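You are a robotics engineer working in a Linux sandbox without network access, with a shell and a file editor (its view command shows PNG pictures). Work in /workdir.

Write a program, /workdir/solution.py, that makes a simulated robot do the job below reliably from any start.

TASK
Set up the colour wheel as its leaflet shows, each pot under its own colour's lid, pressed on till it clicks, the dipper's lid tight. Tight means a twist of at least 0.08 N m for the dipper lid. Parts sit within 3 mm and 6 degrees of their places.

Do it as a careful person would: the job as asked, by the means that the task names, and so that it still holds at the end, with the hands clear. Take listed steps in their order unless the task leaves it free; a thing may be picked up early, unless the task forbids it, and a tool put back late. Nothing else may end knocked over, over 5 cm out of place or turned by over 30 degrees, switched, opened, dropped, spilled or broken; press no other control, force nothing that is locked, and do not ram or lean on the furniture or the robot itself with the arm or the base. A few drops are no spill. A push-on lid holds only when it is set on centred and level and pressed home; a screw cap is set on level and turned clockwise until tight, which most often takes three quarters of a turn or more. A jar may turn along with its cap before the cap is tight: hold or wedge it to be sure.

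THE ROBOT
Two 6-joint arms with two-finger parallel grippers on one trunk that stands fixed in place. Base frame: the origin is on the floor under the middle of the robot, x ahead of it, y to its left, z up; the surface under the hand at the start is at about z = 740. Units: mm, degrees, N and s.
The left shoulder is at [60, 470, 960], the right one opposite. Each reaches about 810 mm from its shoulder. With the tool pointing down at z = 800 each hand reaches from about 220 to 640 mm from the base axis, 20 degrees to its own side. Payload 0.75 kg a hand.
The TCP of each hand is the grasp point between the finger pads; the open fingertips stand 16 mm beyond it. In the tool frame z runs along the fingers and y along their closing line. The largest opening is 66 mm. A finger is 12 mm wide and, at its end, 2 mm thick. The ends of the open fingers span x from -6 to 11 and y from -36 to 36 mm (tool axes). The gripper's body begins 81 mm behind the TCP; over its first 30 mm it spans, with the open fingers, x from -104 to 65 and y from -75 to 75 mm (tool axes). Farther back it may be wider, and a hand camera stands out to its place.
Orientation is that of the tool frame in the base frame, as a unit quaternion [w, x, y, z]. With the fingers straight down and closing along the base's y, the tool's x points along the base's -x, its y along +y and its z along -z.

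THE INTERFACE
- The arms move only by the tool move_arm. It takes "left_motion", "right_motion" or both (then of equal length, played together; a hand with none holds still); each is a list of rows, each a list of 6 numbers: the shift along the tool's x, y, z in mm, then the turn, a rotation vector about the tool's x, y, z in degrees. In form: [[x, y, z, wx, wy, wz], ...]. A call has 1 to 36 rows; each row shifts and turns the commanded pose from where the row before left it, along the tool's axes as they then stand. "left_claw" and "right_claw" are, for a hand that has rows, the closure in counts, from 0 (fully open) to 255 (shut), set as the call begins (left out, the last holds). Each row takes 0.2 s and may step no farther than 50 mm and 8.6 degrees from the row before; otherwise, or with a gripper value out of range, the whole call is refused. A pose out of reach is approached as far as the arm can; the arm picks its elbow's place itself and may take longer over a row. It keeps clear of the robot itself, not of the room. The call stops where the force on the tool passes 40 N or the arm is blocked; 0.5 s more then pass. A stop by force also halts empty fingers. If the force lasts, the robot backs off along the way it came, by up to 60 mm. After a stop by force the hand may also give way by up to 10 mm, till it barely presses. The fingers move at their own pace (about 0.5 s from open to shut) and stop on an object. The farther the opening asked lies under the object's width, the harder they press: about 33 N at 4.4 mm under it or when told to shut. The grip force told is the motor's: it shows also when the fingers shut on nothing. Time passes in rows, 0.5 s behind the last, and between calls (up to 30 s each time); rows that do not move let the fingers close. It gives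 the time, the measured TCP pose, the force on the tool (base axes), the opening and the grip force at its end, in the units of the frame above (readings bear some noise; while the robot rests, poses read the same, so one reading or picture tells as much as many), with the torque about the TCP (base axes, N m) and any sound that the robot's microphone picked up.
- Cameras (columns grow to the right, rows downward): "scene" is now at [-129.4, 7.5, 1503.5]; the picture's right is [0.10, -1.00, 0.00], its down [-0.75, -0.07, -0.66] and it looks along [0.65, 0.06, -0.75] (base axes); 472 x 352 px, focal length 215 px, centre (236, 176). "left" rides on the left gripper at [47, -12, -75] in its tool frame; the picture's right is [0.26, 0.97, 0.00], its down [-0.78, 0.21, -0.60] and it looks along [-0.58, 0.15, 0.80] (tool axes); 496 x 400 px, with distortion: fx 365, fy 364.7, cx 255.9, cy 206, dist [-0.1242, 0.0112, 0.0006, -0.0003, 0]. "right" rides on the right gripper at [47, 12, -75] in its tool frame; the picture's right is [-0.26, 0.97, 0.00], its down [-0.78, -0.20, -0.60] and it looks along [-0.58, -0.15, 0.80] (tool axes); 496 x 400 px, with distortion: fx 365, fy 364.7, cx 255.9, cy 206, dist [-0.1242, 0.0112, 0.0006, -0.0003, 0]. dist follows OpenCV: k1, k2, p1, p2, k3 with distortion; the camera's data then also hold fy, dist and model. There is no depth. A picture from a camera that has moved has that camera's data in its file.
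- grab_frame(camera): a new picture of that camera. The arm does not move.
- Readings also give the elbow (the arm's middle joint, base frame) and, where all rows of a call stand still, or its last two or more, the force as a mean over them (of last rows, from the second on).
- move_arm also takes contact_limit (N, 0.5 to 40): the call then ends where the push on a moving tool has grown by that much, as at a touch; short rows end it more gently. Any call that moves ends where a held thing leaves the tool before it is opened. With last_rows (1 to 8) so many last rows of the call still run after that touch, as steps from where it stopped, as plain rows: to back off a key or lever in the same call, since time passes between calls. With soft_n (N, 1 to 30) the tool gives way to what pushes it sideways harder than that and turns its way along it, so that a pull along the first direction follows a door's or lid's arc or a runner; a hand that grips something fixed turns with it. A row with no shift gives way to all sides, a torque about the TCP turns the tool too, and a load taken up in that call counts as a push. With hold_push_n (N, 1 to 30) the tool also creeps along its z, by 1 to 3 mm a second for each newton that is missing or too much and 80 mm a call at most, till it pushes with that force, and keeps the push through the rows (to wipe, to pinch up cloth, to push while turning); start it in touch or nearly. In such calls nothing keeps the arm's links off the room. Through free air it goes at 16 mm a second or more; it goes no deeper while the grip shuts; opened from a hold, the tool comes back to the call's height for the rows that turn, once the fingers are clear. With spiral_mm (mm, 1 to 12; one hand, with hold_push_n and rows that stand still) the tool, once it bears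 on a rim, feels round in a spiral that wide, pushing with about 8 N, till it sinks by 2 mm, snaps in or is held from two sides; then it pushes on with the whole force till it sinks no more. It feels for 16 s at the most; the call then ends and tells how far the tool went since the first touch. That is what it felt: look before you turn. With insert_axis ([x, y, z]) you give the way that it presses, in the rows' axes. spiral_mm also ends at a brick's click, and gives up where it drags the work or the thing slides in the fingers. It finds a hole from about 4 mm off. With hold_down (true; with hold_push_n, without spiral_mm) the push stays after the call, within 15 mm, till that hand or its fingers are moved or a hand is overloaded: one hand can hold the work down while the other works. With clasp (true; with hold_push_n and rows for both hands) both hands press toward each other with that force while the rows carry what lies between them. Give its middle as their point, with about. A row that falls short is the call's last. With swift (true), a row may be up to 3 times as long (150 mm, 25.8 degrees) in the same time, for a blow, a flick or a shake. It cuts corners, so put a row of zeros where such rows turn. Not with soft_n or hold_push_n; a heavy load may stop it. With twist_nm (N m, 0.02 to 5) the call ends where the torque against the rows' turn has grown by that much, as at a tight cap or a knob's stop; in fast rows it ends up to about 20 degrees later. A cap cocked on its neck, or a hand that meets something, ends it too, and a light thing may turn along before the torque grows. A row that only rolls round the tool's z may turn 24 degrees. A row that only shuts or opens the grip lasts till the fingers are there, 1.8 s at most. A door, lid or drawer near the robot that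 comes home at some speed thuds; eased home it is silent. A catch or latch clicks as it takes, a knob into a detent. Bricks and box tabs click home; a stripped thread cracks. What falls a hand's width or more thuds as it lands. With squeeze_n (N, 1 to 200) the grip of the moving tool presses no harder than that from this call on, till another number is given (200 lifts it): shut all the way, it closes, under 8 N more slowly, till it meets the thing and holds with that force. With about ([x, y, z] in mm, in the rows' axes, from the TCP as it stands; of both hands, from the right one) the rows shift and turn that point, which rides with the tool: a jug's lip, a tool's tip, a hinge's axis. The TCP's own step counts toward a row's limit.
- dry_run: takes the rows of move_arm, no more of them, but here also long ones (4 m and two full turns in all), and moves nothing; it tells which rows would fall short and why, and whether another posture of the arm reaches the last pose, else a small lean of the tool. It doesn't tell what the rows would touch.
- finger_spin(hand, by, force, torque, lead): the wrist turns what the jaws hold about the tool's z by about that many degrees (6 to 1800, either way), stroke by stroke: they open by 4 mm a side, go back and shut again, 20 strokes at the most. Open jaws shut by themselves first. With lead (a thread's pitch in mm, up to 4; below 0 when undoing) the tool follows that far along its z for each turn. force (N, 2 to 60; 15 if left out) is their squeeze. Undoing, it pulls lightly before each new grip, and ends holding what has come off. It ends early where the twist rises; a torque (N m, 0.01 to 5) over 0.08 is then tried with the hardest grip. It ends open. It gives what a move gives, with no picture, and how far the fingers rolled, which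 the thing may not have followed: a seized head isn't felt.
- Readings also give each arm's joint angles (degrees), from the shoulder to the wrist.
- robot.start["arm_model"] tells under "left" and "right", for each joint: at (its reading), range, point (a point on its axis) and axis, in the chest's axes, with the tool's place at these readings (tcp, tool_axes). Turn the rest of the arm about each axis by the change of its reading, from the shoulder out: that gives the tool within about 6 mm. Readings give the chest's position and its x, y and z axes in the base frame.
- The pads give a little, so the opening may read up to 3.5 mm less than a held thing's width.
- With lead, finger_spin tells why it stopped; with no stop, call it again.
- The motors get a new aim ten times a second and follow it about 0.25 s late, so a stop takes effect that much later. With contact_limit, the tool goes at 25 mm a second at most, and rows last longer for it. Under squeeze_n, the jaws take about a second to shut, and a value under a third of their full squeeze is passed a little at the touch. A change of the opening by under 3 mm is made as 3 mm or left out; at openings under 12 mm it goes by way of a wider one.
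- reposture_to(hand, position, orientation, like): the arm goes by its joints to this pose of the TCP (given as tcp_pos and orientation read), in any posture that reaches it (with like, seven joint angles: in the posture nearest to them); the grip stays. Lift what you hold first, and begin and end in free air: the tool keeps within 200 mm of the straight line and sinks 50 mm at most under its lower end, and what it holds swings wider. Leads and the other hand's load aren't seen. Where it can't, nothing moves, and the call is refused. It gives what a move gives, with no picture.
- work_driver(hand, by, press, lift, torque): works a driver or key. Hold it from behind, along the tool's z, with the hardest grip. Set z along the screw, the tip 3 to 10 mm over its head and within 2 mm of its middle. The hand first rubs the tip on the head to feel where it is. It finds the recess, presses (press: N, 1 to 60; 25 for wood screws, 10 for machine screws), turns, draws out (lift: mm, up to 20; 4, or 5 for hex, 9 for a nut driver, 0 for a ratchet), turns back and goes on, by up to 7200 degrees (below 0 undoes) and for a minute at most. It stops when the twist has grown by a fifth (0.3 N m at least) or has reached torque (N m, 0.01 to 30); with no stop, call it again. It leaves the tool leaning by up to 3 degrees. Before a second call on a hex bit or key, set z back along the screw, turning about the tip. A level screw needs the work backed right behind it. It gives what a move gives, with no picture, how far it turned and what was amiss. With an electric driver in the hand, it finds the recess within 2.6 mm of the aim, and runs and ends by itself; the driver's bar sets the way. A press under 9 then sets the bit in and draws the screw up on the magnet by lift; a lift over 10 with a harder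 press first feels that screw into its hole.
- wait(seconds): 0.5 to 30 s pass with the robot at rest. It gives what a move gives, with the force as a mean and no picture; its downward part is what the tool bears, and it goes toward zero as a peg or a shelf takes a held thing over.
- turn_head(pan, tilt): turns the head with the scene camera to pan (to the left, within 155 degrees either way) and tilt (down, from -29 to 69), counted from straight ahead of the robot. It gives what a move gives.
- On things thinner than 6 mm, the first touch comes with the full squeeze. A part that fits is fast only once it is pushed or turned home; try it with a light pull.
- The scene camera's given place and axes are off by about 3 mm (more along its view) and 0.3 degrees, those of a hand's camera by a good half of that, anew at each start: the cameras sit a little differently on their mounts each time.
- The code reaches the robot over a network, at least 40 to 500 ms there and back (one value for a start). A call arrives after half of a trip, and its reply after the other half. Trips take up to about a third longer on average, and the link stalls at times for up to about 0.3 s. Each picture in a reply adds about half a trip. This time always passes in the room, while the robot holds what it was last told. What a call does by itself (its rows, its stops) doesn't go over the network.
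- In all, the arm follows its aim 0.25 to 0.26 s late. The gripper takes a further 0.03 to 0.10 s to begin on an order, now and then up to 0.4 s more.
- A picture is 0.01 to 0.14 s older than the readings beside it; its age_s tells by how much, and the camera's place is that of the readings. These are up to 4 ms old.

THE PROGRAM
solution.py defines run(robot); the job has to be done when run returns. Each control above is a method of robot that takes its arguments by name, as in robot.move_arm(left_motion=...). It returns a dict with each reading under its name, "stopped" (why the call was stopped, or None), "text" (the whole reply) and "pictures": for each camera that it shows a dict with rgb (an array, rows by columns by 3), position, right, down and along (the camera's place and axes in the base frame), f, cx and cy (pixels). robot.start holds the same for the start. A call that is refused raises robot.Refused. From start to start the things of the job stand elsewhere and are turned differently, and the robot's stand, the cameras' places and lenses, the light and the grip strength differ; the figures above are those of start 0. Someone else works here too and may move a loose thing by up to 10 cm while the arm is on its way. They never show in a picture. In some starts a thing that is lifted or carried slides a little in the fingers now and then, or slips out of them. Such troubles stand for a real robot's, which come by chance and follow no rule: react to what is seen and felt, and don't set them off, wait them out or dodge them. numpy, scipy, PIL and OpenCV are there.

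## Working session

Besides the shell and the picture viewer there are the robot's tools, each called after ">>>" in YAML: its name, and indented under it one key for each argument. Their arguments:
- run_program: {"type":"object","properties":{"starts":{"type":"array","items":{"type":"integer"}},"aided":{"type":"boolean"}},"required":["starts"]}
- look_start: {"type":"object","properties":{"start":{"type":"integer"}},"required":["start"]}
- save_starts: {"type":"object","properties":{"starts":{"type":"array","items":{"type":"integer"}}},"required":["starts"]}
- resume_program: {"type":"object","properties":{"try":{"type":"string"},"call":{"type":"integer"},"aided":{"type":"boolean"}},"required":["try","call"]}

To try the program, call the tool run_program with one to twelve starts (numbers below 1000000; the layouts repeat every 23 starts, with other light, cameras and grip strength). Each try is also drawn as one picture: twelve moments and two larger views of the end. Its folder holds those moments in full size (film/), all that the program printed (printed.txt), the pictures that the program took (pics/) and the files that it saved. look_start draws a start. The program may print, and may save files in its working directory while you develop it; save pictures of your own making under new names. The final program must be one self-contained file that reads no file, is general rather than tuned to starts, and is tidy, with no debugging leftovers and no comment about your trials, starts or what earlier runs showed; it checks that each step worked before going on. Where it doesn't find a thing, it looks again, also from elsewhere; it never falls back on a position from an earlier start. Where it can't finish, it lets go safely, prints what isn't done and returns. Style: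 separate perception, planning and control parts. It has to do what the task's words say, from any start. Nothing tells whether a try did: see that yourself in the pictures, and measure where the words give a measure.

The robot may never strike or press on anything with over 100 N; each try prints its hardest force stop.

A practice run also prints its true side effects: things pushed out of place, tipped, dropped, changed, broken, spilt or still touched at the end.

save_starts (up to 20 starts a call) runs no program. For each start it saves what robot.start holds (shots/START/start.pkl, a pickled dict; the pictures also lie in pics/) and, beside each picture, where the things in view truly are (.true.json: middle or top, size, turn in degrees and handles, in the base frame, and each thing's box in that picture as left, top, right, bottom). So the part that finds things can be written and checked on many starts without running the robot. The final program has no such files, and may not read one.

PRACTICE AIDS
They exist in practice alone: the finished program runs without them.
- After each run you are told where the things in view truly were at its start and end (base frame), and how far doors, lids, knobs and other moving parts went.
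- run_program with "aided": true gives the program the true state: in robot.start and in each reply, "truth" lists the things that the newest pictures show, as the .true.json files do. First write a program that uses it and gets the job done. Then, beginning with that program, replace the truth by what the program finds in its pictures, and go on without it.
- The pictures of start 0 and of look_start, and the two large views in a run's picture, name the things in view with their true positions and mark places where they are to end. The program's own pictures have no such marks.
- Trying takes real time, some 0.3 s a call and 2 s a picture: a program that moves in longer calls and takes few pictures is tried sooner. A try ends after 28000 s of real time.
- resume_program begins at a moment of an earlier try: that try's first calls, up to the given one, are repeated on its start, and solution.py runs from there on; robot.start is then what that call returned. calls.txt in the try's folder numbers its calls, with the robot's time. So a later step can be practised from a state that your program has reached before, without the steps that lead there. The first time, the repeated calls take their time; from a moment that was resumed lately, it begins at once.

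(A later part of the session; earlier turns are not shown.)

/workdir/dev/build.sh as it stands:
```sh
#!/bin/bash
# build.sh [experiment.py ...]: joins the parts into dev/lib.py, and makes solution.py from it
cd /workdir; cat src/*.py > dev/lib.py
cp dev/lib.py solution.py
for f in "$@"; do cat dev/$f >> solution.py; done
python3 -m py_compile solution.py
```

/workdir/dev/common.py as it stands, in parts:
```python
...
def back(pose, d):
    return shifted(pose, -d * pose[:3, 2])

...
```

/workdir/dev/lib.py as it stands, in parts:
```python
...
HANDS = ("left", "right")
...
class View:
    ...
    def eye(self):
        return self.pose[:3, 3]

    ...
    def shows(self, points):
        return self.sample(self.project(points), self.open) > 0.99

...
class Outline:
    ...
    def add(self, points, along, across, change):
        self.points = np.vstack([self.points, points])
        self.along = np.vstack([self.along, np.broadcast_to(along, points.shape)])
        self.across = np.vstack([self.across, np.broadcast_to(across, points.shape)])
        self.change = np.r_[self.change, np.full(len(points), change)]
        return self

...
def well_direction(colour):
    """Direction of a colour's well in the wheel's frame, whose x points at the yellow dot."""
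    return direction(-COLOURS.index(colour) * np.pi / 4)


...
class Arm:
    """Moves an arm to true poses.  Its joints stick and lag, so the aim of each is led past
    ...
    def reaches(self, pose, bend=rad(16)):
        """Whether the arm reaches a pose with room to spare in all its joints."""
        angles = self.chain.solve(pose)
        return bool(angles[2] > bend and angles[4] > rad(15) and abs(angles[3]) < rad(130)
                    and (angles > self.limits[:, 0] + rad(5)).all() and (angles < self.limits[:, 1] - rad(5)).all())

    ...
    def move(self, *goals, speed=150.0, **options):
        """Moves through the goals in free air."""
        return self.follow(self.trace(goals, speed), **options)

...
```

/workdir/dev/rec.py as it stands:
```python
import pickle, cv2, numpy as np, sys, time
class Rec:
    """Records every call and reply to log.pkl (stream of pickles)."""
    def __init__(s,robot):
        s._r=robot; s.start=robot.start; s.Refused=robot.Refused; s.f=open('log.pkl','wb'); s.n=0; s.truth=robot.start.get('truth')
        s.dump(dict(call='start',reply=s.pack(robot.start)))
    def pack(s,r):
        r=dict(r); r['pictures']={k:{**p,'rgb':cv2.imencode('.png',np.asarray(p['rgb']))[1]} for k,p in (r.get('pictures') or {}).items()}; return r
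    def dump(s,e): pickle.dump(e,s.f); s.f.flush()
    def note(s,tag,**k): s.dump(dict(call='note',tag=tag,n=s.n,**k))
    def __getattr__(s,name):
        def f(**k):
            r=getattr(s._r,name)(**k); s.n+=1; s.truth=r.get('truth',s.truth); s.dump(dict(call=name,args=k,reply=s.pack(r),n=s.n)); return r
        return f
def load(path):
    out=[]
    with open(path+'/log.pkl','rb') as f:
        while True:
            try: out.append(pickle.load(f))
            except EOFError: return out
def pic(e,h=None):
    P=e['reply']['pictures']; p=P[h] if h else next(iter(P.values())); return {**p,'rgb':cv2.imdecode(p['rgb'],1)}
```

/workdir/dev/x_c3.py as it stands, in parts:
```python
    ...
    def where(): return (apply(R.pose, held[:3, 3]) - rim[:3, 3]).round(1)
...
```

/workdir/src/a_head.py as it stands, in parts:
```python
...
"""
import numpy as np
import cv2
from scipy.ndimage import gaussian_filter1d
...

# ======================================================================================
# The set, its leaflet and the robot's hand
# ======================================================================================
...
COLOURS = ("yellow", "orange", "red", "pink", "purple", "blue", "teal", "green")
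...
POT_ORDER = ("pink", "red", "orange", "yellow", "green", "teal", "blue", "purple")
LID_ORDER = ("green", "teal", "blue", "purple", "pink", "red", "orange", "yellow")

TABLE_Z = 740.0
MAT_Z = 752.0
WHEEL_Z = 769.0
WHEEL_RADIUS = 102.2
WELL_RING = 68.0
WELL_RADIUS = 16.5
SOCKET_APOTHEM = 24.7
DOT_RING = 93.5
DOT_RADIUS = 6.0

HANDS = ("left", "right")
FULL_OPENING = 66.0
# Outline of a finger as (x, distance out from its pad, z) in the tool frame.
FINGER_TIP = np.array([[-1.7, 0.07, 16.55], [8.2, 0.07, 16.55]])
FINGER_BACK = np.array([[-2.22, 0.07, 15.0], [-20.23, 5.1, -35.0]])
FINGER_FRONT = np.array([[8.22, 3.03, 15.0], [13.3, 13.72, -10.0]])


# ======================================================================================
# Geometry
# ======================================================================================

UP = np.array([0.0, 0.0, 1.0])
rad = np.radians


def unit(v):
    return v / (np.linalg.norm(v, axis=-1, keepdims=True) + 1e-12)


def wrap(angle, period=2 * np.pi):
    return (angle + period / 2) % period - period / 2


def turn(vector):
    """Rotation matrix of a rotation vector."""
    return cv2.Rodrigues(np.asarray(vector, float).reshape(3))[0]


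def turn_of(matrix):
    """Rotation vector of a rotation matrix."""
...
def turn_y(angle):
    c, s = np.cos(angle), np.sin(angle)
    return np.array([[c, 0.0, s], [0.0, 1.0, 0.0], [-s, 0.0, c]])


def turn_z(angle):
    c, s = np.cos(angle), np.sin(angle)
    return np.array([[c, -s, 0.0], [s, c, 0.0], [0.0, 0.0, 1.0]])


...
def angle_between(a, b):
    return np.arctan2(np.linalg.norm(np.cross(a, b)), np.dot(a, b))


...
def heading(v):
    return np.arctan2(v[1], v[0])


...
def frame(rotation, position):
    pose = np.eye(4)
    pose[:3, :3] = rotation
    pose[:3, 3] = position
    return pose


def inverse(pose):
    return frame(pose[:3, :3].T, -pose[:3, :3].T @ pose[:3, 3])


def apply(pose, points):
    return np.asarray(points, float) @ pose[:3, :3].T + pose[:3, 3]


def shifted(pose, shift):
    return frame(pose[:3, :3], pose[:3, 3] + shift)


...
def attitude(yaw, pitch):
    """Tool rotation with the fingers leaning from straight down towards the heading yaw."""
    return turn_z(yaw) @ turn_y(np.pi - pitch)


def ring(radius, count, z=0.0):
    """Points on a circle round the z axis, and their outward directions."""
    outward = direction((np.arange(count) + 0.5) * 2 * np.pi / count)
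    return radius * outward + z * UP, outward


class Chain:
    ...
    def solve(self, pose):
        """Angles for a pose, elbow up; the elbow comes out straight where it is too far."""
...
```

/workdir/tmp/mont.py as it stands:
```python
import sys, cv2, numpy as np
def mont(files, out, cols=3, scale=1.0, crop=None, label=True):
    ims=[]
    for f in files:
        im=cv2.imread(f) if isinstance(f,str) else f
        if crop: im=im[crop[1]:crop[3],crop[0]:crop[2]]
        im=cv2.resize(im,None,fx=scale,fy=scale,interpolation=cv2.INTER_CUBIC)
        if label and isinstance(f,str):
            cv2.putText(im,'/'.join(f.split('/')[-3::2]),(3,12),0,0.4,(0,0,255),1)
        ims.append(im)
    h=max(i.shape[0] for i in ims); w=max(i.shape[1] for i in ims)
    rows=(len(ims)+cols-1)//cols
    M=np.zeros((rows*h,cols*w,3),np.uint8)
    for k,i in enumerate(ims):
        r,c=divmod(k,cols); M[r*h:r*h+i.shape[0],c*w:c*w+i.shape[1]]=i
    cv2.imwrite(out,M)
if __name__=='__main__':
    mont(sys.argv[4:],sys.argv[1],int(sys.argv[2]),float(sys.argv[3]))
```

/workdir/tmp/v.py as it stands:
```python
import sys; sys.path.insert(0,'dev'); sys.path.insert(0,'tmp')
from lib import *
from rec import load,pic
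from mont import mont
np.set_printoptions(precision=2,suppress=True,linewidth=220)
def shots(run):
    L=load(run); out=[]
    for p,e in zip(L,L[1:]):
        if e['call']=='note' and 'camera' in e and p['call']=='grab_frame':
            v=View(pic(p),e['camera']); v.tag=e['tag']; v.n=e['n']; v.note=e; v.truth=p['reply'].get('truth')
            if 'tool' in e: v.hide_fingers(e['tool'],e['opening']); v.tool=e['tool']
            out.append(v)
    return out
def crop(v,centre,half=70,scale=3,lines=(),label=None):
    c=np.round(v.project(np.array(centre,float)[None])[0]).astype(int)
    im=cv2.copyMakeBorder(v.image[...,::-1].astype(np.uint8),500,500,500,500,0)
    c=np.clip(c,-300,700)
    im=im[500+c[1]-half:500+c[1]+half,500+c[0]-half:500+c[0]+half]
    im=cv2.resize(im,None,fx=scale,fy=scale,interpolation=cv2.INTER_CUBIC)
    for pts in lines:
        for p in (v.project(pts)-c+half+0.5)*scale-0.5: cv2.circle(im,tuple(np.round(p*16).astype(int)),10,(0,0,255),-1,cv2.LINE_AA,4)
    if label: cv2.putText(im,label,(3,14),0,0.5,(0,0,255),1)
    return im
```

View /workdir/tmp/a.png

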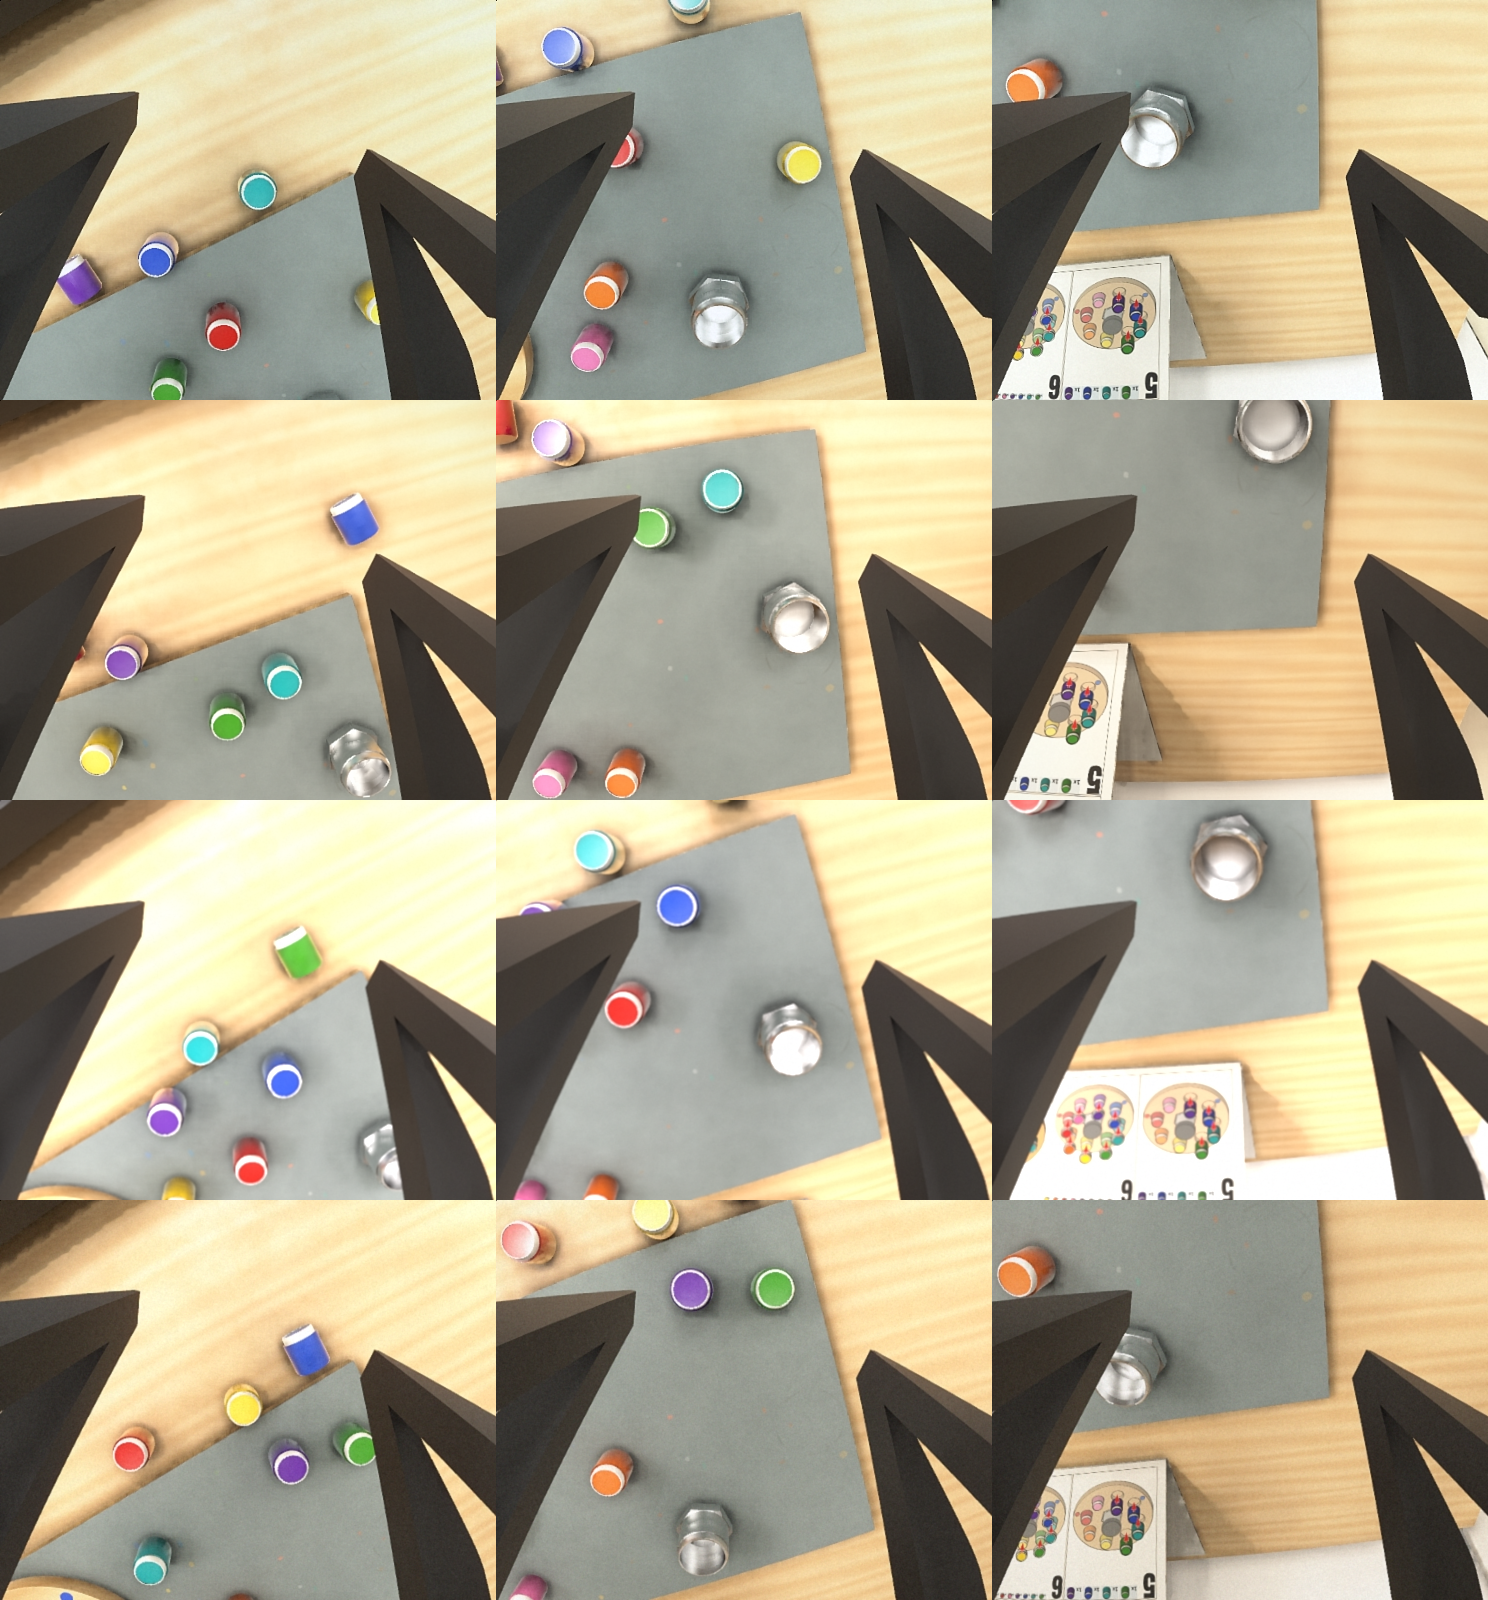

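```bash
cd /workdir && tail -5 runs/013_start0/printed.txt | cut -c1-1800; ls runs/013_start0; cat > tmp/e2.py <<'EOF'
from v import *
ims=[]
for s in (8,9,13,20,22):
    for v in shots('runs/014_start%d'%s):
        for e in v.truth or []:
            if 'paint' in e['name'] and e['tilt']>60:
                c=np.array(e['centre'])
                if v.shows(c[None]).all():
                    d=np.linalg.norm(c-v.eye)
                    ims.append(crop(v,c,half=int(32*365/d),scale=220/(2*int(32*365/d)),label='%d %s %d'%(s,v.tag[:6],d)))
                    if len(ims)<3: print(e)
mont(ims[:24],'tmp/a.png',cols=6)
EOF
python3 tmp/e2.py
```

```text
  | 9:0.12 z-2.1 F[ 3 -4 10] | 20:0.08 z-2.2 F[ 3 -3 10] | 30:0.06 z-2.1 F[ 1 -2 10] | 40:0.09 z-2.2 F[ 3 -3  9] | 50:0.05 z-2.2 F[-2  0  5] | 60:0.03 z-2.3 F[-1  2  6] | 70:0.05 z-2.4 F[-5  3  6] | 80:0.08 z-2.3 F[-5  3  6] 
stroke 6 cap [ 0.27 -0.15  5.19] [0.02 0.   1.  ] 45 wheel [510.66  59.91 768.64] 0.31
  | 10:0.07 z-0.5 F[ 4 -3 10] | 19:0.07 z-0.6 F[ 3 -1 10] | 30:0.05 z-0.7 F[ 2 -2 11] | 40:0.13 z-0.8 F[ 3 -3 10] | 50:0.15 z-0.8 F[-3  1  5] | 60:0.19 z-1.2 F[-5  4  7] | 69:0.65 z-1.9 F[-6  3  7] 
stroke 7 cap [ 0.27 -0.23  4.52] [0.02 0.   1.  ] 46 wheel [510.7   59.71 768.51] 0.29
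[{'name': 'colour wheel disc', 'centre': [511.0, 59.0, 760.0], 'size': [202.0, 202.0, 17.0], 'yaw': -90.0, 'tilt': 0, 'foot_top_z': [752.0, 769.0]}, {'name': 'yellow paint pot', 'centre': [450.0, 260.0, 769.0], 'size': [30.0, 30.0, 34.0], 'yaw': -123.0, 'tilt': 0, 'foot_top_z': [752.0, 786.0]}, {'name': 'orange paint pot', 'centre': [628.0, 281.0, 769.0], 'size': [30.0, 30.0, 34.0], 'yaw': -147.0, 'tilt': 0, 'foot_top_z': [752.0, 786.0]}, {'name': 'red paint pot', 'centre': [454.0, 404.0, 769.0], 'size': [30.0, 30.0, 34.0], 'yaw': -104.0, 'tilt': 0, 'foot_top_z': [752.0, 786.0]}, {'name': 'pink paint pot', 'centre': [653.0, 107.0, 769.0], 'size': [30.0, 30.0, 34.0], 'yaw': -71.0, 'tilt': 0, 'foot_top_z': [752.0, 786.0]}, {'name': 'purple paint pot', 'centre': [399.0, 198.0, 769.0], 'size': [30.0, 30.0, 34.0], 'yaw': -167.0, 'tilt': 0, 'foot_top_z': [752.0, 786.0]}, {'name': 'blue paint pot', 'centre': [400.0, 396.0, 769.0], 'size': [30.0, 30.0, 34.0], 'yaw': 170.0, 'tilt': 0, 'foot_top_z': [752.0, 786.0]}, {'name': 'teal paint pot', 'centre': [438.0, 317.0, 769.0], 'size': [30.0, 30.0, 34.0], 'yaw': 11.0, 'tilt': 0, 'foot_top_z': [752.0, 786.0]}, {'name': 'green paint pot', 'centre': [344.0, 302.0, 757.0], 'size': [30.0, 30.0, 34.0], 'yaw': 43.0, 'tilt': 0, 'foot_top_z': [740.0, 774.0]}, {'name': 'water dipper', 'centre': [511.0, 59.0, 782.0], 'size': [46.0, 53.0, 49.0], 'yaw': 28.0, 'tilt': 0, 'foot_top_z': [757.0, 806.0]}, {'name': 'yellow pot lid', 'centre': [326.0, -266.0, 745.0], 'size': [33.0, 33.0, 10.0], 'yaw': -18.0, 'tilt': 0, 'foot_top_z': [740.0, 750.0]}, {'name': 'orange pot lid', 'centre': [443.0, -296.0, 757.0], 'size': [33.0, 33.0, 10.0], 'yaw': 68.0, 'tilt': 0, 'foot_top_z': [752.0, 762.0]}, {'name': 'pink pot lid', 'centre': [388.0, -81.0, 753.0], 'siz
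calls.txt
film
film.png
log.pkl
pics
printed.txt
solution.py
{'name': 'purple paint pot', 'centre': [368.0, 56.0, 755.0], 'size': [30.0, 30.0, 34.0], 'yaw': -89.0, 'tilt': 90, 'foot_top_z': [737.0, 772.0]}
{'name': 'purple paint pot', 'centre': [368.0, 56.0, 755.0], 'size': [30.0, 30.0, 34.0], 'yaw': -89.0, 'tilt': 90, 'foot_top_z': [737.0, 772.0]}
```

View /workdir/tmp/a.png

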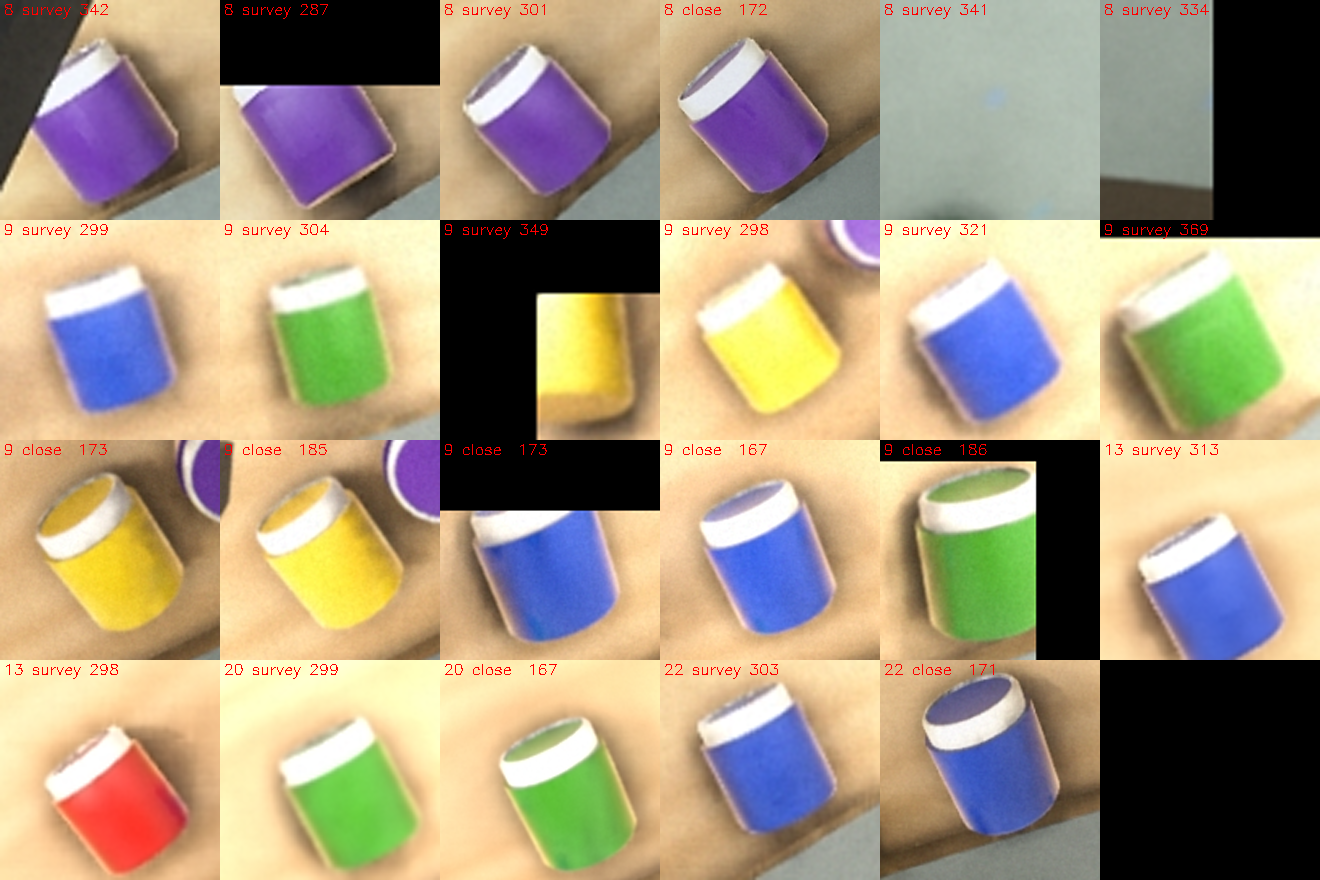

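```bash
cd /workdir && cat > tmp/e3.py <<'EOF'
from v import *
import pickle, json, glob
class R: pass
r=R(); r.start=pickle.load(open('shots/0/start.pkl','rb'))
for h in HANDS:
    a=Arm(r,h); print(np.degrees(a.limits).round(0).tolist(), a.chain.shoulder, a.chain.lengths, np.degrees(a.angles))
for s in (1,7,8,9,10,13,20,22):
    L=load('runs/014_start%d'%s); last=None
    for e in L:
        t=e.get('reply',{}).get('truth')
        for x in t or []:
            if 'disc' in x['name'] and (x['centre'],x['yaw'])!=last:
                last=(x['centre'],x['yaw']); print(s,e.get('n'),last)
print(glob.glob('shots/0/pics/*'))
EOF
python3 tmp/e3.py; cat runs/014_start8/calls.txt | head -30
```

```text
[[-175.0, 175.0], [-93.0, 81.0], [-9.0, 167.0], [-175.0, 175.0], [-105.0, 126.0], [-175.0, 175.0]] [ 60.1 470.  960. ] [305.9  299.96 199.74] [-50.81  21.96  69.07   0.08  90.16 -50.63]
[[-175.0, 175.0], [-93.0, 81.0], [-9.0, 167.0], [-175.0, 175.0], [-105.0, 126.0], [-175.0, 175.0]] [  60.1 -470.   960. ] [305.81 300.03 199.76] [54.05 37.22 51.9  -0.11 92.17 53.67]
1 None ([510.0, 10.0, 760.0], -90.0)
7 None ([515.0, -40.0, 760.0], -90.0)
8 None ([510.0, -90.0, 760.0], -90.0)
8 21 ([583.0, -98.0, 760.0], -90.0)
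9 None ([520.0, -36.0, 760.0], -89.0)
10 None ([510.0, -90.0, 760.0], -90.0)
13 None ([510.0, -40.0, 760.0], -90.0)
13 19 ([526.0, -55.0, 760.0], -90.0)
13 20 ([549.0, -79.0, 760.0], -90.0)
13 21 ([573.0, -102.0, 760.0], -91.0)
20 None ([510.0, -140.0, 760.0], -90.0)
22 None ([510.0, -140.0, 760.0], -90.0)
['shots/0/pics/000_scene.png', 'shots/0/pics/000_left.json', 'shots/0/pics/000_left.png', 'shots/0/pics/000_scene.json', 'shots/0/pics/000_scene.true.json', 'shots/0/pics/000_right.true.json', 'shots/0/pics/000_right.png', 'shots/0/pics/000_left.true.json', 'shots/0/pics/000_right.json']
1 3.2 s move_arm
2 5.4 s move_arm
3 9.2 s move_arm
4 9.3 s grab_frame
5 12.2 s move_arm
6 12.3 s grab_frame
7 15.3 s move_arm
8 15.4 s grab_frame
9 17.9 s move_arm
10 18.0 s grab_frame
11 22.0 s move_arm
12 22.1 s grab_frame
13 24.6 s move_arm
14 24.8 s grab_frame
15 27.3 s move_arm
16 27.4 s grab_frame
17 29.7 s move_arm
18 29.9 s grab_frame
19 31.8 s move_arm
20 31.9 s grab_frame
21 35.9 s move_arm
22 39.1 s move_arm
23 39.2 s grab_frame
24 42.1 s move_arm
25 42.3 s grab_frame
26 45.3 s move_arm
27 45.4 s grab_frame
28 47.9 s move_arm
29 48.0 s grab_frame
30 51.1 s move_arm
```

```bash
cd /workdir && python3 - <<'EOF'
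import re
s=open('src/a_head.py').read()
old=s[s.index('TABLE_Z = 740.0'):s.index('# ======================================================================================\n# Geometry')]
new='''TABLE_Z = 740.0
MAT_Z = 752.0
MAT_HALF = np.array([160.0, 400.0])
WHEEL_Z = 769.0
WHEEL_RADIUS = 102.2
WELL_RING = 68.0
WELL_RADIUS = 16.5
WELL_DEPTH = 12.0
SOCKET_APOTHEM = 24.7
DOT_RING = 93.5
DOT_RADIUS = 6.0

# A kind of part: its greatest radius, its height, the radius of its top face, its width in the
# grip, the jaws' opening round it, and where it is pinched (below its top, behind the fingertips).
Kind = namedtuple("Kind", "name radius height face width opening depth inset")
POT = Kind("pot", 15.0, 34.0, 11.6, 28.5, 43.0, 11.0, 4.0)
LID = Kind("lid", 16.5, 10.0, 12.55, 31.5, 45.0, 6.3, 0.0)
DIPPER = Kind("dipper", 26.5, 49.5, 19.8, 43.3, 58.0, 16.0, 4.0)
CAP = Kind("dipper lid", 24.0, 12.0, 24.0, 47.9, 62.0, 6.5, 0.0)
NECK_RADIUS = 13.3
NECK_HEIGHT = 6.0
HEX_APOTHEM = 23.0
HEX_HEIGHT = 14.5


class Part(namedtuple("Part", "kind colour")):
    """A part of the set.  Its pose is that of the middle of its top, with z along its axis."""

    def __str__(self):
        return f"{self.colour} {self.kind.name}".strip()


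THE_DIPPER, THE_CAP = Part(DIPPER, ""), Part(CAP, "")
STEPS = (THE_DIPPER, THE_CAP, *(Part(POT, c) for c in POT_ORDER), *(Part(LID, c) for c in LID_ORDER))

# How far a lid's top stands above what it closes: laid on, and home.
LID_LAID, LID_HOME = 4.6, 3.0
CAP_LAID, CAP_HOME = 8.7, 4.5

HANDS = ("left", "right")
FULL_OPENING = 66.0
# Outline of a finger as (x, distance out from its pad, z) in the tool frame.
FINGER_TIP = np.array([[-1.7, 0.07, 16.55], [8.2, 0.07, 16.55]])
FINGER_BACK = np.array([[-2.22, 0.07, 15.0], [-20.23, 5.1, -35.0]])
FINGER_FRONT = np.array([[8.22, 3.03, 15.0], [13.3, 13.72, -10.0]])
TIP = np.array([3.2, 0.0, 16.5])


'''
s=s.replace(old,new).replace('import numpy as np\nimport cv2','from collections import namedtuple\n\nimport cv2\nimport numpy as np')
s=s.replace('''def ring(radius, count''','''def backed(tool, distance):
    """The tool's pose drawn back along its fingers."""
    return shifted(tool, -distance * tool[:3, 2])


def tilt_of(pose):
    return angle_between(pose[:3, 2], UP)


def stance(top, axis):
    """Pose of a round part with that axis, its x axis in the upright plane through the axis."""
    return frame(turn_z(heading(axis)) @ turn_y(angle_between(axis, UP)), top)


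def ring(radius, count''')
open('src/a_head.py','w').write(s)
EOF
cat > src/d_plan.py <<'EOF'


# ======================================================================================
# Planning: what stands where, and where the hand fits
# ======================================================================================

SAFE_Z = 824.0
STANDOFF = 55.0


def hand_shape(opening):
    """Points over the hand in the tool frame, and the margin that each should keep."""
    z = np.array([16.5, 12, 6, 0, -8, -16, -26, -36, -48, -60, -70, -81.0])
    rear, front, thick = -1.7 + 0.36 * (z - 16.5), 8.2 - 0.2 * (z - 16.5), 2.4 - 0.43 * (z - 16.5)
    corners = [(rear, 0 * z), (front, 0 * z), (rear, thick), ((rear + front) / 2, thick), (front, thick)]
    fingers = [np.c_[x, side * (opening / 2 + out), z] for x, out in corners for side in (-1, 1)]
    x, y = (a.ravel() for a in np.meshgrid(np.linspace(-104, 65, 12), np.linspace(-75, 75, 11)))
    rim = (np.abs(y) == 75) | (x == -104) | (x == 65)
    body = [np.c_[x, y, np.full(len(x), -81.0)], np.c_[x, y, np.full(len(x), -111.0)][rim]]
    camera = [[x, y, -69.0] for x in (52.0, 66.0) for y in (-22.0, -8.0, 8.0, 22.0)]
    wrist = [ring(45.0, 8, z)[0] for z in (-160.0, -220.0)]
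    points = np.vstack(fingers + body + [camera] + wrist)
    return points, 0.03 * (TIP[2] - points[:, 2])


def part_shape(kind):
    """Points on the edges of a part, in its own frame."""
    return np.vstack([ring(kind.radius, 16, z)[0] for z in (0.0, -kind.height)])


def seat_of(part):
    """Pose of a part that sits in its place, in the wheel's frame; lids are just laid on."""
    if part.colour:
        height = POT.height + (LID_LAID if part.kind is LID else 0.0)
        return frame(np.eye(3), WELL_RING * well_direction(part.colour) + (height - WELL_DEPTH) * UP)
    height = DIPPER.height + (CAP_LAID if part.kind is CAP else 0.0)
    return frame(turn_z(np.pi / 6), (height - WELL_DEPTH) * UP)


def base_of(part):
    """The part that a lid closes; None for other parts."""
    return {LID: Part(POT, part.colour), CAP: THE_DIPPER}.get(part.kind)


class Table:
    """The mat, the wheel, the loose parts and the parts that sit in the wheel."""

    def __init__(self, mat, wheel):
        self.mat, self.wheel = mat, wheel
        self.loose = {}
        self.seated = {}

    def poses(self):
        return {**self.loose, **{part: self.wheel @ seat for part, seat in self.seated.items()}}

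    def empty_wells(self):
        return [colour for colour in COLOURS if Part(POT, colour) not in self.seated]

    def on_mat(self, points):
        """Points in the mat's frame."""
        return apply(inverse(self.mat), points)

    def off_mat(self, points):
        """How far outside the mat's edge the points lie; negative over it."""
        return (np.abs(self.on_mat(points)[..., :2]) - MAT_HALF).max(-1)

    def off_wheel(self, points):
        return np.linalg.norm(points[..., :2] - self.wheel[:2, 3], axis=-1) - WHEEL_RADIUS

    def floor(self, points, margin=0.0):
        """Height of what lies under the points, or within a margin of them."""
        return np.where(self.off_wheel(points) < margin, WHEEL_Z,
                        np.where(self.off_mat(points) < margin, MAT_Z, TABLE_Z))

    def room(self, points, margins=0.0, without=()):
        """Least distance from the points to a part or the leaflet; negative if they touch the floor.
        The leaflet stands behind the mat and leans back."""
        if (points[:, 2] - margins < self.floor(points, 2.0)).any():
            return -1.0
        gaps = MAT_HALF[0] + 15 + 0.3 * (points[:, 2] - TABLE_Z) - self.on_mat(points)[:, 0]
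        room = (gaps - margins).min()
        middle = points.mean(0)
        for part, pose in self.poses().items():
            if part not in without and np.linalg.norm(pose[:2, 3] - middle[:2]) < 220:
                local = (points - pose[:3, 3]) @ pose[:3, :3]
                aside = np.hypot(local[:, 0], local[:, 1]) - part.kind.radius
                beyond = np.maximum(local[:, 2], -part.kind.height - local[:, 2])
                room = min(room, (np.hypot(np.maximum(aside, 0), np.maximum(beyond, 0)) - margins).min())
        return room

    def free_spots(self, part):
        """Poses in which a part could stand by itself with room round it."""
        others = np.array([pose[:2, 3] for other, pose in self.poses().items() if other != part] or [[0, 0]])
        for x in -MAT_HALF[0] + np.array([-105.0, -55.0, 45.0, 110.0]):
            for y in np.arange(-360.0, 361.0, 45.0):
                spot = apply(self.mat, [x, y, 0.0])
                spot[2] = self.floor(spot) + part.kind.height
                room = min(np.linalg.norm(others - spot[:2], axis=1).min() - 20, self.off_wheel(spot))
                if room > part.kind.radius + 22:
                    yield frame(np.eye(3), spot)


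def lift_needed(tool, load=None):
    """How far the tool has to rise till the hand and the points it carries clear every part."""
    points = hand_shape(FULL_OPENING)[0]
    points = points if load is None else np.vstack([points, load])
    return max(0.0, SAFE_Z - apply(tool, points)[:, 2].min())


def viewpoint(arm, table, target, distance, yaw=0.0, pitch=0.0, roll=0.0, high=0.15):
    """A tool pose, clear of everything, from which the hand's camera sees the target `high` of
    its focal length above the picture's middle.  None if the arm has no such pose."""
    spot = apply(arm.mount, distance * unit(np.array([0.0, -high, 1.0])))
    points, margins = hand_shape(FULL_OPENING)
    for extra in rad(np.arange(0, 70, 3)):
        rotation = attitude(heading(target - arm.chain.shoulder) + yaw, pitch + extra) @ turn_z(roll)
        tool = frame(rotation, target - rotation @ spot)
        tool = shifted(tool, lift_needed(tool) * UP)
        if arm.reaches(tool, rad(22)) and table.room(apply(tool, points), margins) > 10:
            return tool
    return None


# ======================================================================================
# Planning: grasps and ways to the wheel
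# ======================================================================================

SPINS = np.arange(24) * np.pi / 12
LEANS = rad([-48, -40, -30, -20, -10, 0, 8, 16, 24, 30, 35, 40, 45])
RESTING_COST = 4.0

Move = namedtuple("Move", "cost arm grasp goal")


def grasp_on(kind, spin, lean):
    """Pose of the tool in a part's frame."""
    rotation = attitude(spin, lean)
    return frame(rotation, -kind.depth * UP - rotation @ (TIP - kind.inset * UP))


def effort(arm, table, part, tool):
    """How awkward it is to have the open hand round a part in this pose; inf if it can't be."""
    if not (arm.reaches(tool) and arm.reaches(backed(tool, STANDOFF))):
        return np.inf
    points, margins = hand_shape(part.kind.opening)
    points = np.vstack([apply(backed(tool, distance), points) for distance in (0.0, 20.0)])
    room = table.room(points, np.r_[margins, margins], (part, base_of(part)))
    if room < 1.5:
        return np.inf
    _, _, bend, twist, wrist, roll = np.degrees(arm.chain.solve(tool))
    pitch = np.degrees(angle_between(tool[:3, 2], -UP))
    return ((max(0.0, 9 - room) / 3) ** 2 + (max(0.0, 45 - bend) / 16) ** 2 + (max(0.0, 30 - abs(wrist)) / 10) ** 2
            + (max(0.0, pitch - 15) / 18) ** 2 + (twist / 60) ** 2 + (roll / 120) ** 2)


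def efforts(arm, table, part, pose, leans):
    """The effort of each grasp on a part that stands so, by lean and spin.  The jaws close level."""
    costs = np.full((len(LEANS), len(SPINS)), np.inf)
    for i in leans:
        for j in range(0, len(SPINS), len(SPINS) // 2 if tilt_of(pose) > rad(8) else 1):
            costs[i, j] = effort(arm, table, part, pose @ grasp_on(part.kind, SPINS[j], LEANS[i]))
    return costs


def best_move(arm, part, taking, giving, goal):
    """Pairs the efforts of taking a part and of giving it up.  A round part may be given up at
    any spin; the dipper's foot fits only every sixth of a turn."""
    period = len(SPINS) // 6 if part.kind is DIPPER else 1
    giving = giving.reshape(len(LEANS), -1, period).min(1)
    costs = taking + np.tile(giving, len(SPINS) // period) + (np.minimum(LEANS, 0)[:, None] / 0.6) ** 2
    i, j = np.unravel_index(costs.argmin(), costs.shape)
    return Move(costs[i, j], arm, grasp_on(part.kind, SPINS[j], LEANS[i]), goal)


def usable(costs):
    return np.flatnonzero(np.isfinite(costs).any(1))


def plan_move(arms, table, part):
    """The next move of a loose part: to its seat (goal None) or, where no hand can well take it
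    there, to a spot from which one can.  None if there is no way."""
    seat = table.wheel @ seat_of(part)
    every = range(len(LEANS))
    taking = {arm: efforts(arm, table, part, table.loose[part], every) for arm in arms}
    seating = {arm: efforts(arm, table, part, seat, every) for arm in arms}
    best = min((best_move(arm, part, taking[arm], seating[arm], None) for arm in arms), key=cost_of)
    least = RESTING_COST + min(c.min() for c in taking.values()) + min(c.min() for c in seating.values())
    spots = sorted(table.free_spots(part), key=lambda spot: abs(spot[1, 3]) + 2 * abs(spot[0, 3] - 320))
    for count, spot in enumerate(spots):
        if best.cost < least + 1.0 + count / 4:
            break
        resting = {arm: efforts(arm, table, part, spot, np.union1d(usable(taking[arm]), usable(seating[arm])))
                   for arm in arms}
        first = min((best_move(arm, part, taking[arm], resting[arm], spot) for arm in arms), key=cost_of)
        second = min((best_move(arm, part, resting[arm], seating[arm], None) for arm in arms), key=cost_of)
        best = min(best, first._replace(cost=first.cost + second.cost + RESTING_COST), key=cost_of)
    return best if np.isfinite(best.cost) else None


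def cost_of(move):
    return move.cost
EOF
cat > tmp/p1.py <<'EOF'
from v import *
import pickle, time
class R: pass
r=R(); r.start=pickle.load(open('shots/0/start.pkl','rb'))
arms=[Arm(r,h) for h in HANDS]
def wheel_cost(x,y):
    t=Table(frame(np.eye(3),[550,y,752]),frame(turn_z(-np.pi/2),[x,y,769]))
    t.seated={p:seat_of(p) for p in STEPS}
    out=[]
    for c in ('orange','red','pink'):
        p=Part(POT,c)
        cs=[efforts(a,t,p,t.wheel@seat_of(p),range(5,13)) for a in arms]
        k=np.argmin([c.min() for c in cs]); i,j=np.unravel_index(cs[k].argmin(),cs[k].shape)
        out.append((cs[k].min(),np.degrees(LEANS[i])))
    for c in ('green','teal','blue'):
        p=Part(POT,c)
        cs=[efforts(a,t,p,t.wheel@seat_of(p),range(5,13)) for a in arms]
        k=np.argmin([c.min() for c in cs]); i,j=np.unravel_index(cs[k].argmin(),cs[k].shape)
        out.append((cs[k].min(),np.degrees(LEANS[i])))
    return '%4.1f/%2d'%max(out)
t0=time.time()
for x in (420,470,515,540,560,580,610):
    print(x,*[wheel_cost(x,y) for y in (0,-20,-40,-70,-100,-140,-200)])
print(time.time()-t0)
EOF
dev/build.sh && python3 tmp/p1.py
```

```text
420  3.2/29  3.2/24  2.7/24  2.6/24  2.7/24  2.8/ 0  2.8/ 0
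470  5.3/24  4.2/24  3.7/29  3.3/29  3.5/16  3.3/ 8  2.8/ 0
515  inf/-48  inf/-48  inf/-48  4.2/24  4.5/24  3.7/16  3.3/ 8
540  inf/-48  inf/-48  inf/-48  inf/-48  inf/-48  4.2/24  3.3/16
560  inf/-48  inf/-48  inf/-48  inf/-48  inf/-48  5.1/24  3.8/16
580  inf/-48  inf/-48  inf/-48  inf/-48  inf/-48  inf/-48  4.1/24
610  inf/-48  inf/-48  inf/-48  inf/-48  inf/-48  inf/-48  inf/-48
28.68814253807068
```

```bash
cd /workdir && cat > tmp/p2.py <<'EOF'
from v import *
import pickle, time, json
class R: pass
r=R(); r.start=pickle.load(open('shots/0/start.pkl','rb'))
arms=[Arm(r,h) for h in HANDS]
W=set()
for s in range(23):
    for e in json.load(open('shots/%d/pics/000_scene.true.json'%s)) if True else []:
        if isinstance(e,dict) and 'disc' in e['name']: W.add((*e['centre'][:2],e['yaw']))
print(sorted(W))
def table(x,y,colour,arm,opening,up):
    t=Table(frame(np.eye(3),[550,y,752]),frame(turn_z(-np.pi/2),[x,y,769]))
    p=Part(POT,colour)
    t.seated={q:seat_of(q) for q in STEPS[:STEPS.index(p)]}
    top=(t.wheel@seat_of(p))[:3,3]+up*UP
    pts,m=hand_shape(opening)
    print(colour,x,y,arm.hand,'opening',opening,'up',up)
    yaws=range(-70,71,10)
    print('    ',*['%7d'%k for k in yaws])
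    for lean in (16,20,24,28,32,36,40):
        row=[]
        for yaw in yaws:
            tool=frame(np.eye(3),top)@grasp_on(POT,rad(yaw),rad(lean))
            b=np.degrees(arm.chain.solve(tool)[2])
            row.append('%4.1f/%2d'%(t.room(apply(tool,pts),m),b) if b>10 else '      .')
        print('%4d'%lean,*row)
table(510,10,'teal',arms[0],43,0)
table(510,10,'teal',arms[0],38,6)
table(520,-36,'teal',arms[1],38,6)
EOF
python3 tmp/p2.py; head -c 600 shots/0/pics/000_scene.true.json
```

```text
[]
teal 510 10 left opening 43 up 0
         -70     -60     -50     -40     -30     -20     -10       0      10      20      30      40      50      60      70
  16       .       .       .       .       .       .       .       .       .       .       .       .       .       .       .
  20       .       .       .       .       .       .       .       .       .       .       .       .       .       .       .
  24       .       .       .       .       .       .       .       .       .       .       .       .       .       .       .
  28       . -1.3/13 -1.3/19 -1.3/20  0.1/18       .       .       .       .       .       .       .       .       .       .
  32 -1.6/17 -1.6/26 -1.6/30 -1.6/31 -1.6/29 -0.5/24  2.7/12       .       .       .       .       .       .       .       .
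  36 -1.3/27 -1.6/34 -1.6/38 -1.6/39 -1.6/37 -1.6/33 -0.5/24       .       .       .       .       .       .       .       .
  40 -1.3/34 -1.9/41 -1.9/44 -1.9/45 -1.9/43 -1.9/39 -2.6/31 -2.6/16       .       .       .       .       .       .       .
teal 510 10 left opening 38 up 6
         -70     -60     -50     -40     -30     -20     -10       0      10      20      30      40      50      60      70
  16       .       .       .       .       .       .       .       .       .       .       .       .       .       .       .
  20       .       .       .       .       .       .       .       .       .       .       .       .       .       .       .
  24       .       .       .       .       .       .       .       .       .       .       .       .       .       .       .
  28       . -1.3/13 -1.3/19 -1.3/20  4.2/18       .       .       .       .       .       .       .       .       .       .
  32  0.4/17 -1.3/26 -1.3/30 -1.3/31  2.1/29  2.4/24  4.7/12       .       .       .       .       .       .       .       .
  36  1.0/27 -1.3/34 -1.3/38 -1.3/39 -0.6/37 -0.6/33  1.5/24       .       .       .       .       .       .       .       .
  40 -0.7/34 -1.6/41 -1.6/44 -1.6/45 -1.6/43 -1.6/39 -0.7/31 -0.7/16       .       .       .       .       .       .       .
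teal 520 -36 right opening 38 up 6
         -70     -60     -50     -40     -30     -20     -10       0      10      20      30      40      50      60      70
  16       .       .       .       .       .       .       .       .       .       .       .       .       .       .       .
  20       .       .       .       .       .       .       .       .       .       .       .       .       .       .       .
  24       .       .       .       .       .       .       .       .       .       .  6.2/13 -0.6/15 -0.8/12       .       .
  28       .       .       .       .       .       .       .       .  6.2/14  5.8/23  4.2/27 -1.3/28 -1.3/27 -1.3/22 -0.1/12
  32       .       .       .       .       .       .       .  5.2/11  4.7/26  2.4/32  2.1/36 -1.3/37 -1.3/36 -1.3/32  0.4/24
  36       .       .       .       .       .       .       .  5.0/22  1.5/33 -0.6/39 -0.6/43 -1.3/44 -1.3/42 -1.3/39  1.0/32
  40       .       .       .       .       .       .       . -0.7/29 -0.7/39 -1.6/45 -1.6/48 -1.6/49 -1.6/48 -1.6/44 -0.7/38
{"time_s": 0.0, "things": [{"name": "colour wheel disc", "centre": [510.0, 60.0, 760.0], "size": [202.0, 202.0, 17.0], "yaw": -90.0, "tilt": 0, "foot_top_z": [752.0, 769.0], "box": [215, 160, 260, 196]}, {"name": "yellow paint pot", "centre": [450.0, 260.0, 769.0], "size": [30.0, 30.0, 34.0], "yaw": -123.0, "tilt": 0, "foot_top_z": [752.0, 786.0], "box": [187, 178, 195, 188]}, {"name": "orange paint pot", "centre": [628.0, 281.0, 769.0], "size": [30.0, 30.0, 34.0], "yaw": -147.0, "tilt": 0, "foot_top_z": [752.0, 786.0], "box": [192, 151, 199, 159]}, {"name": "red paint pot", "centre": [454.0, 
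```

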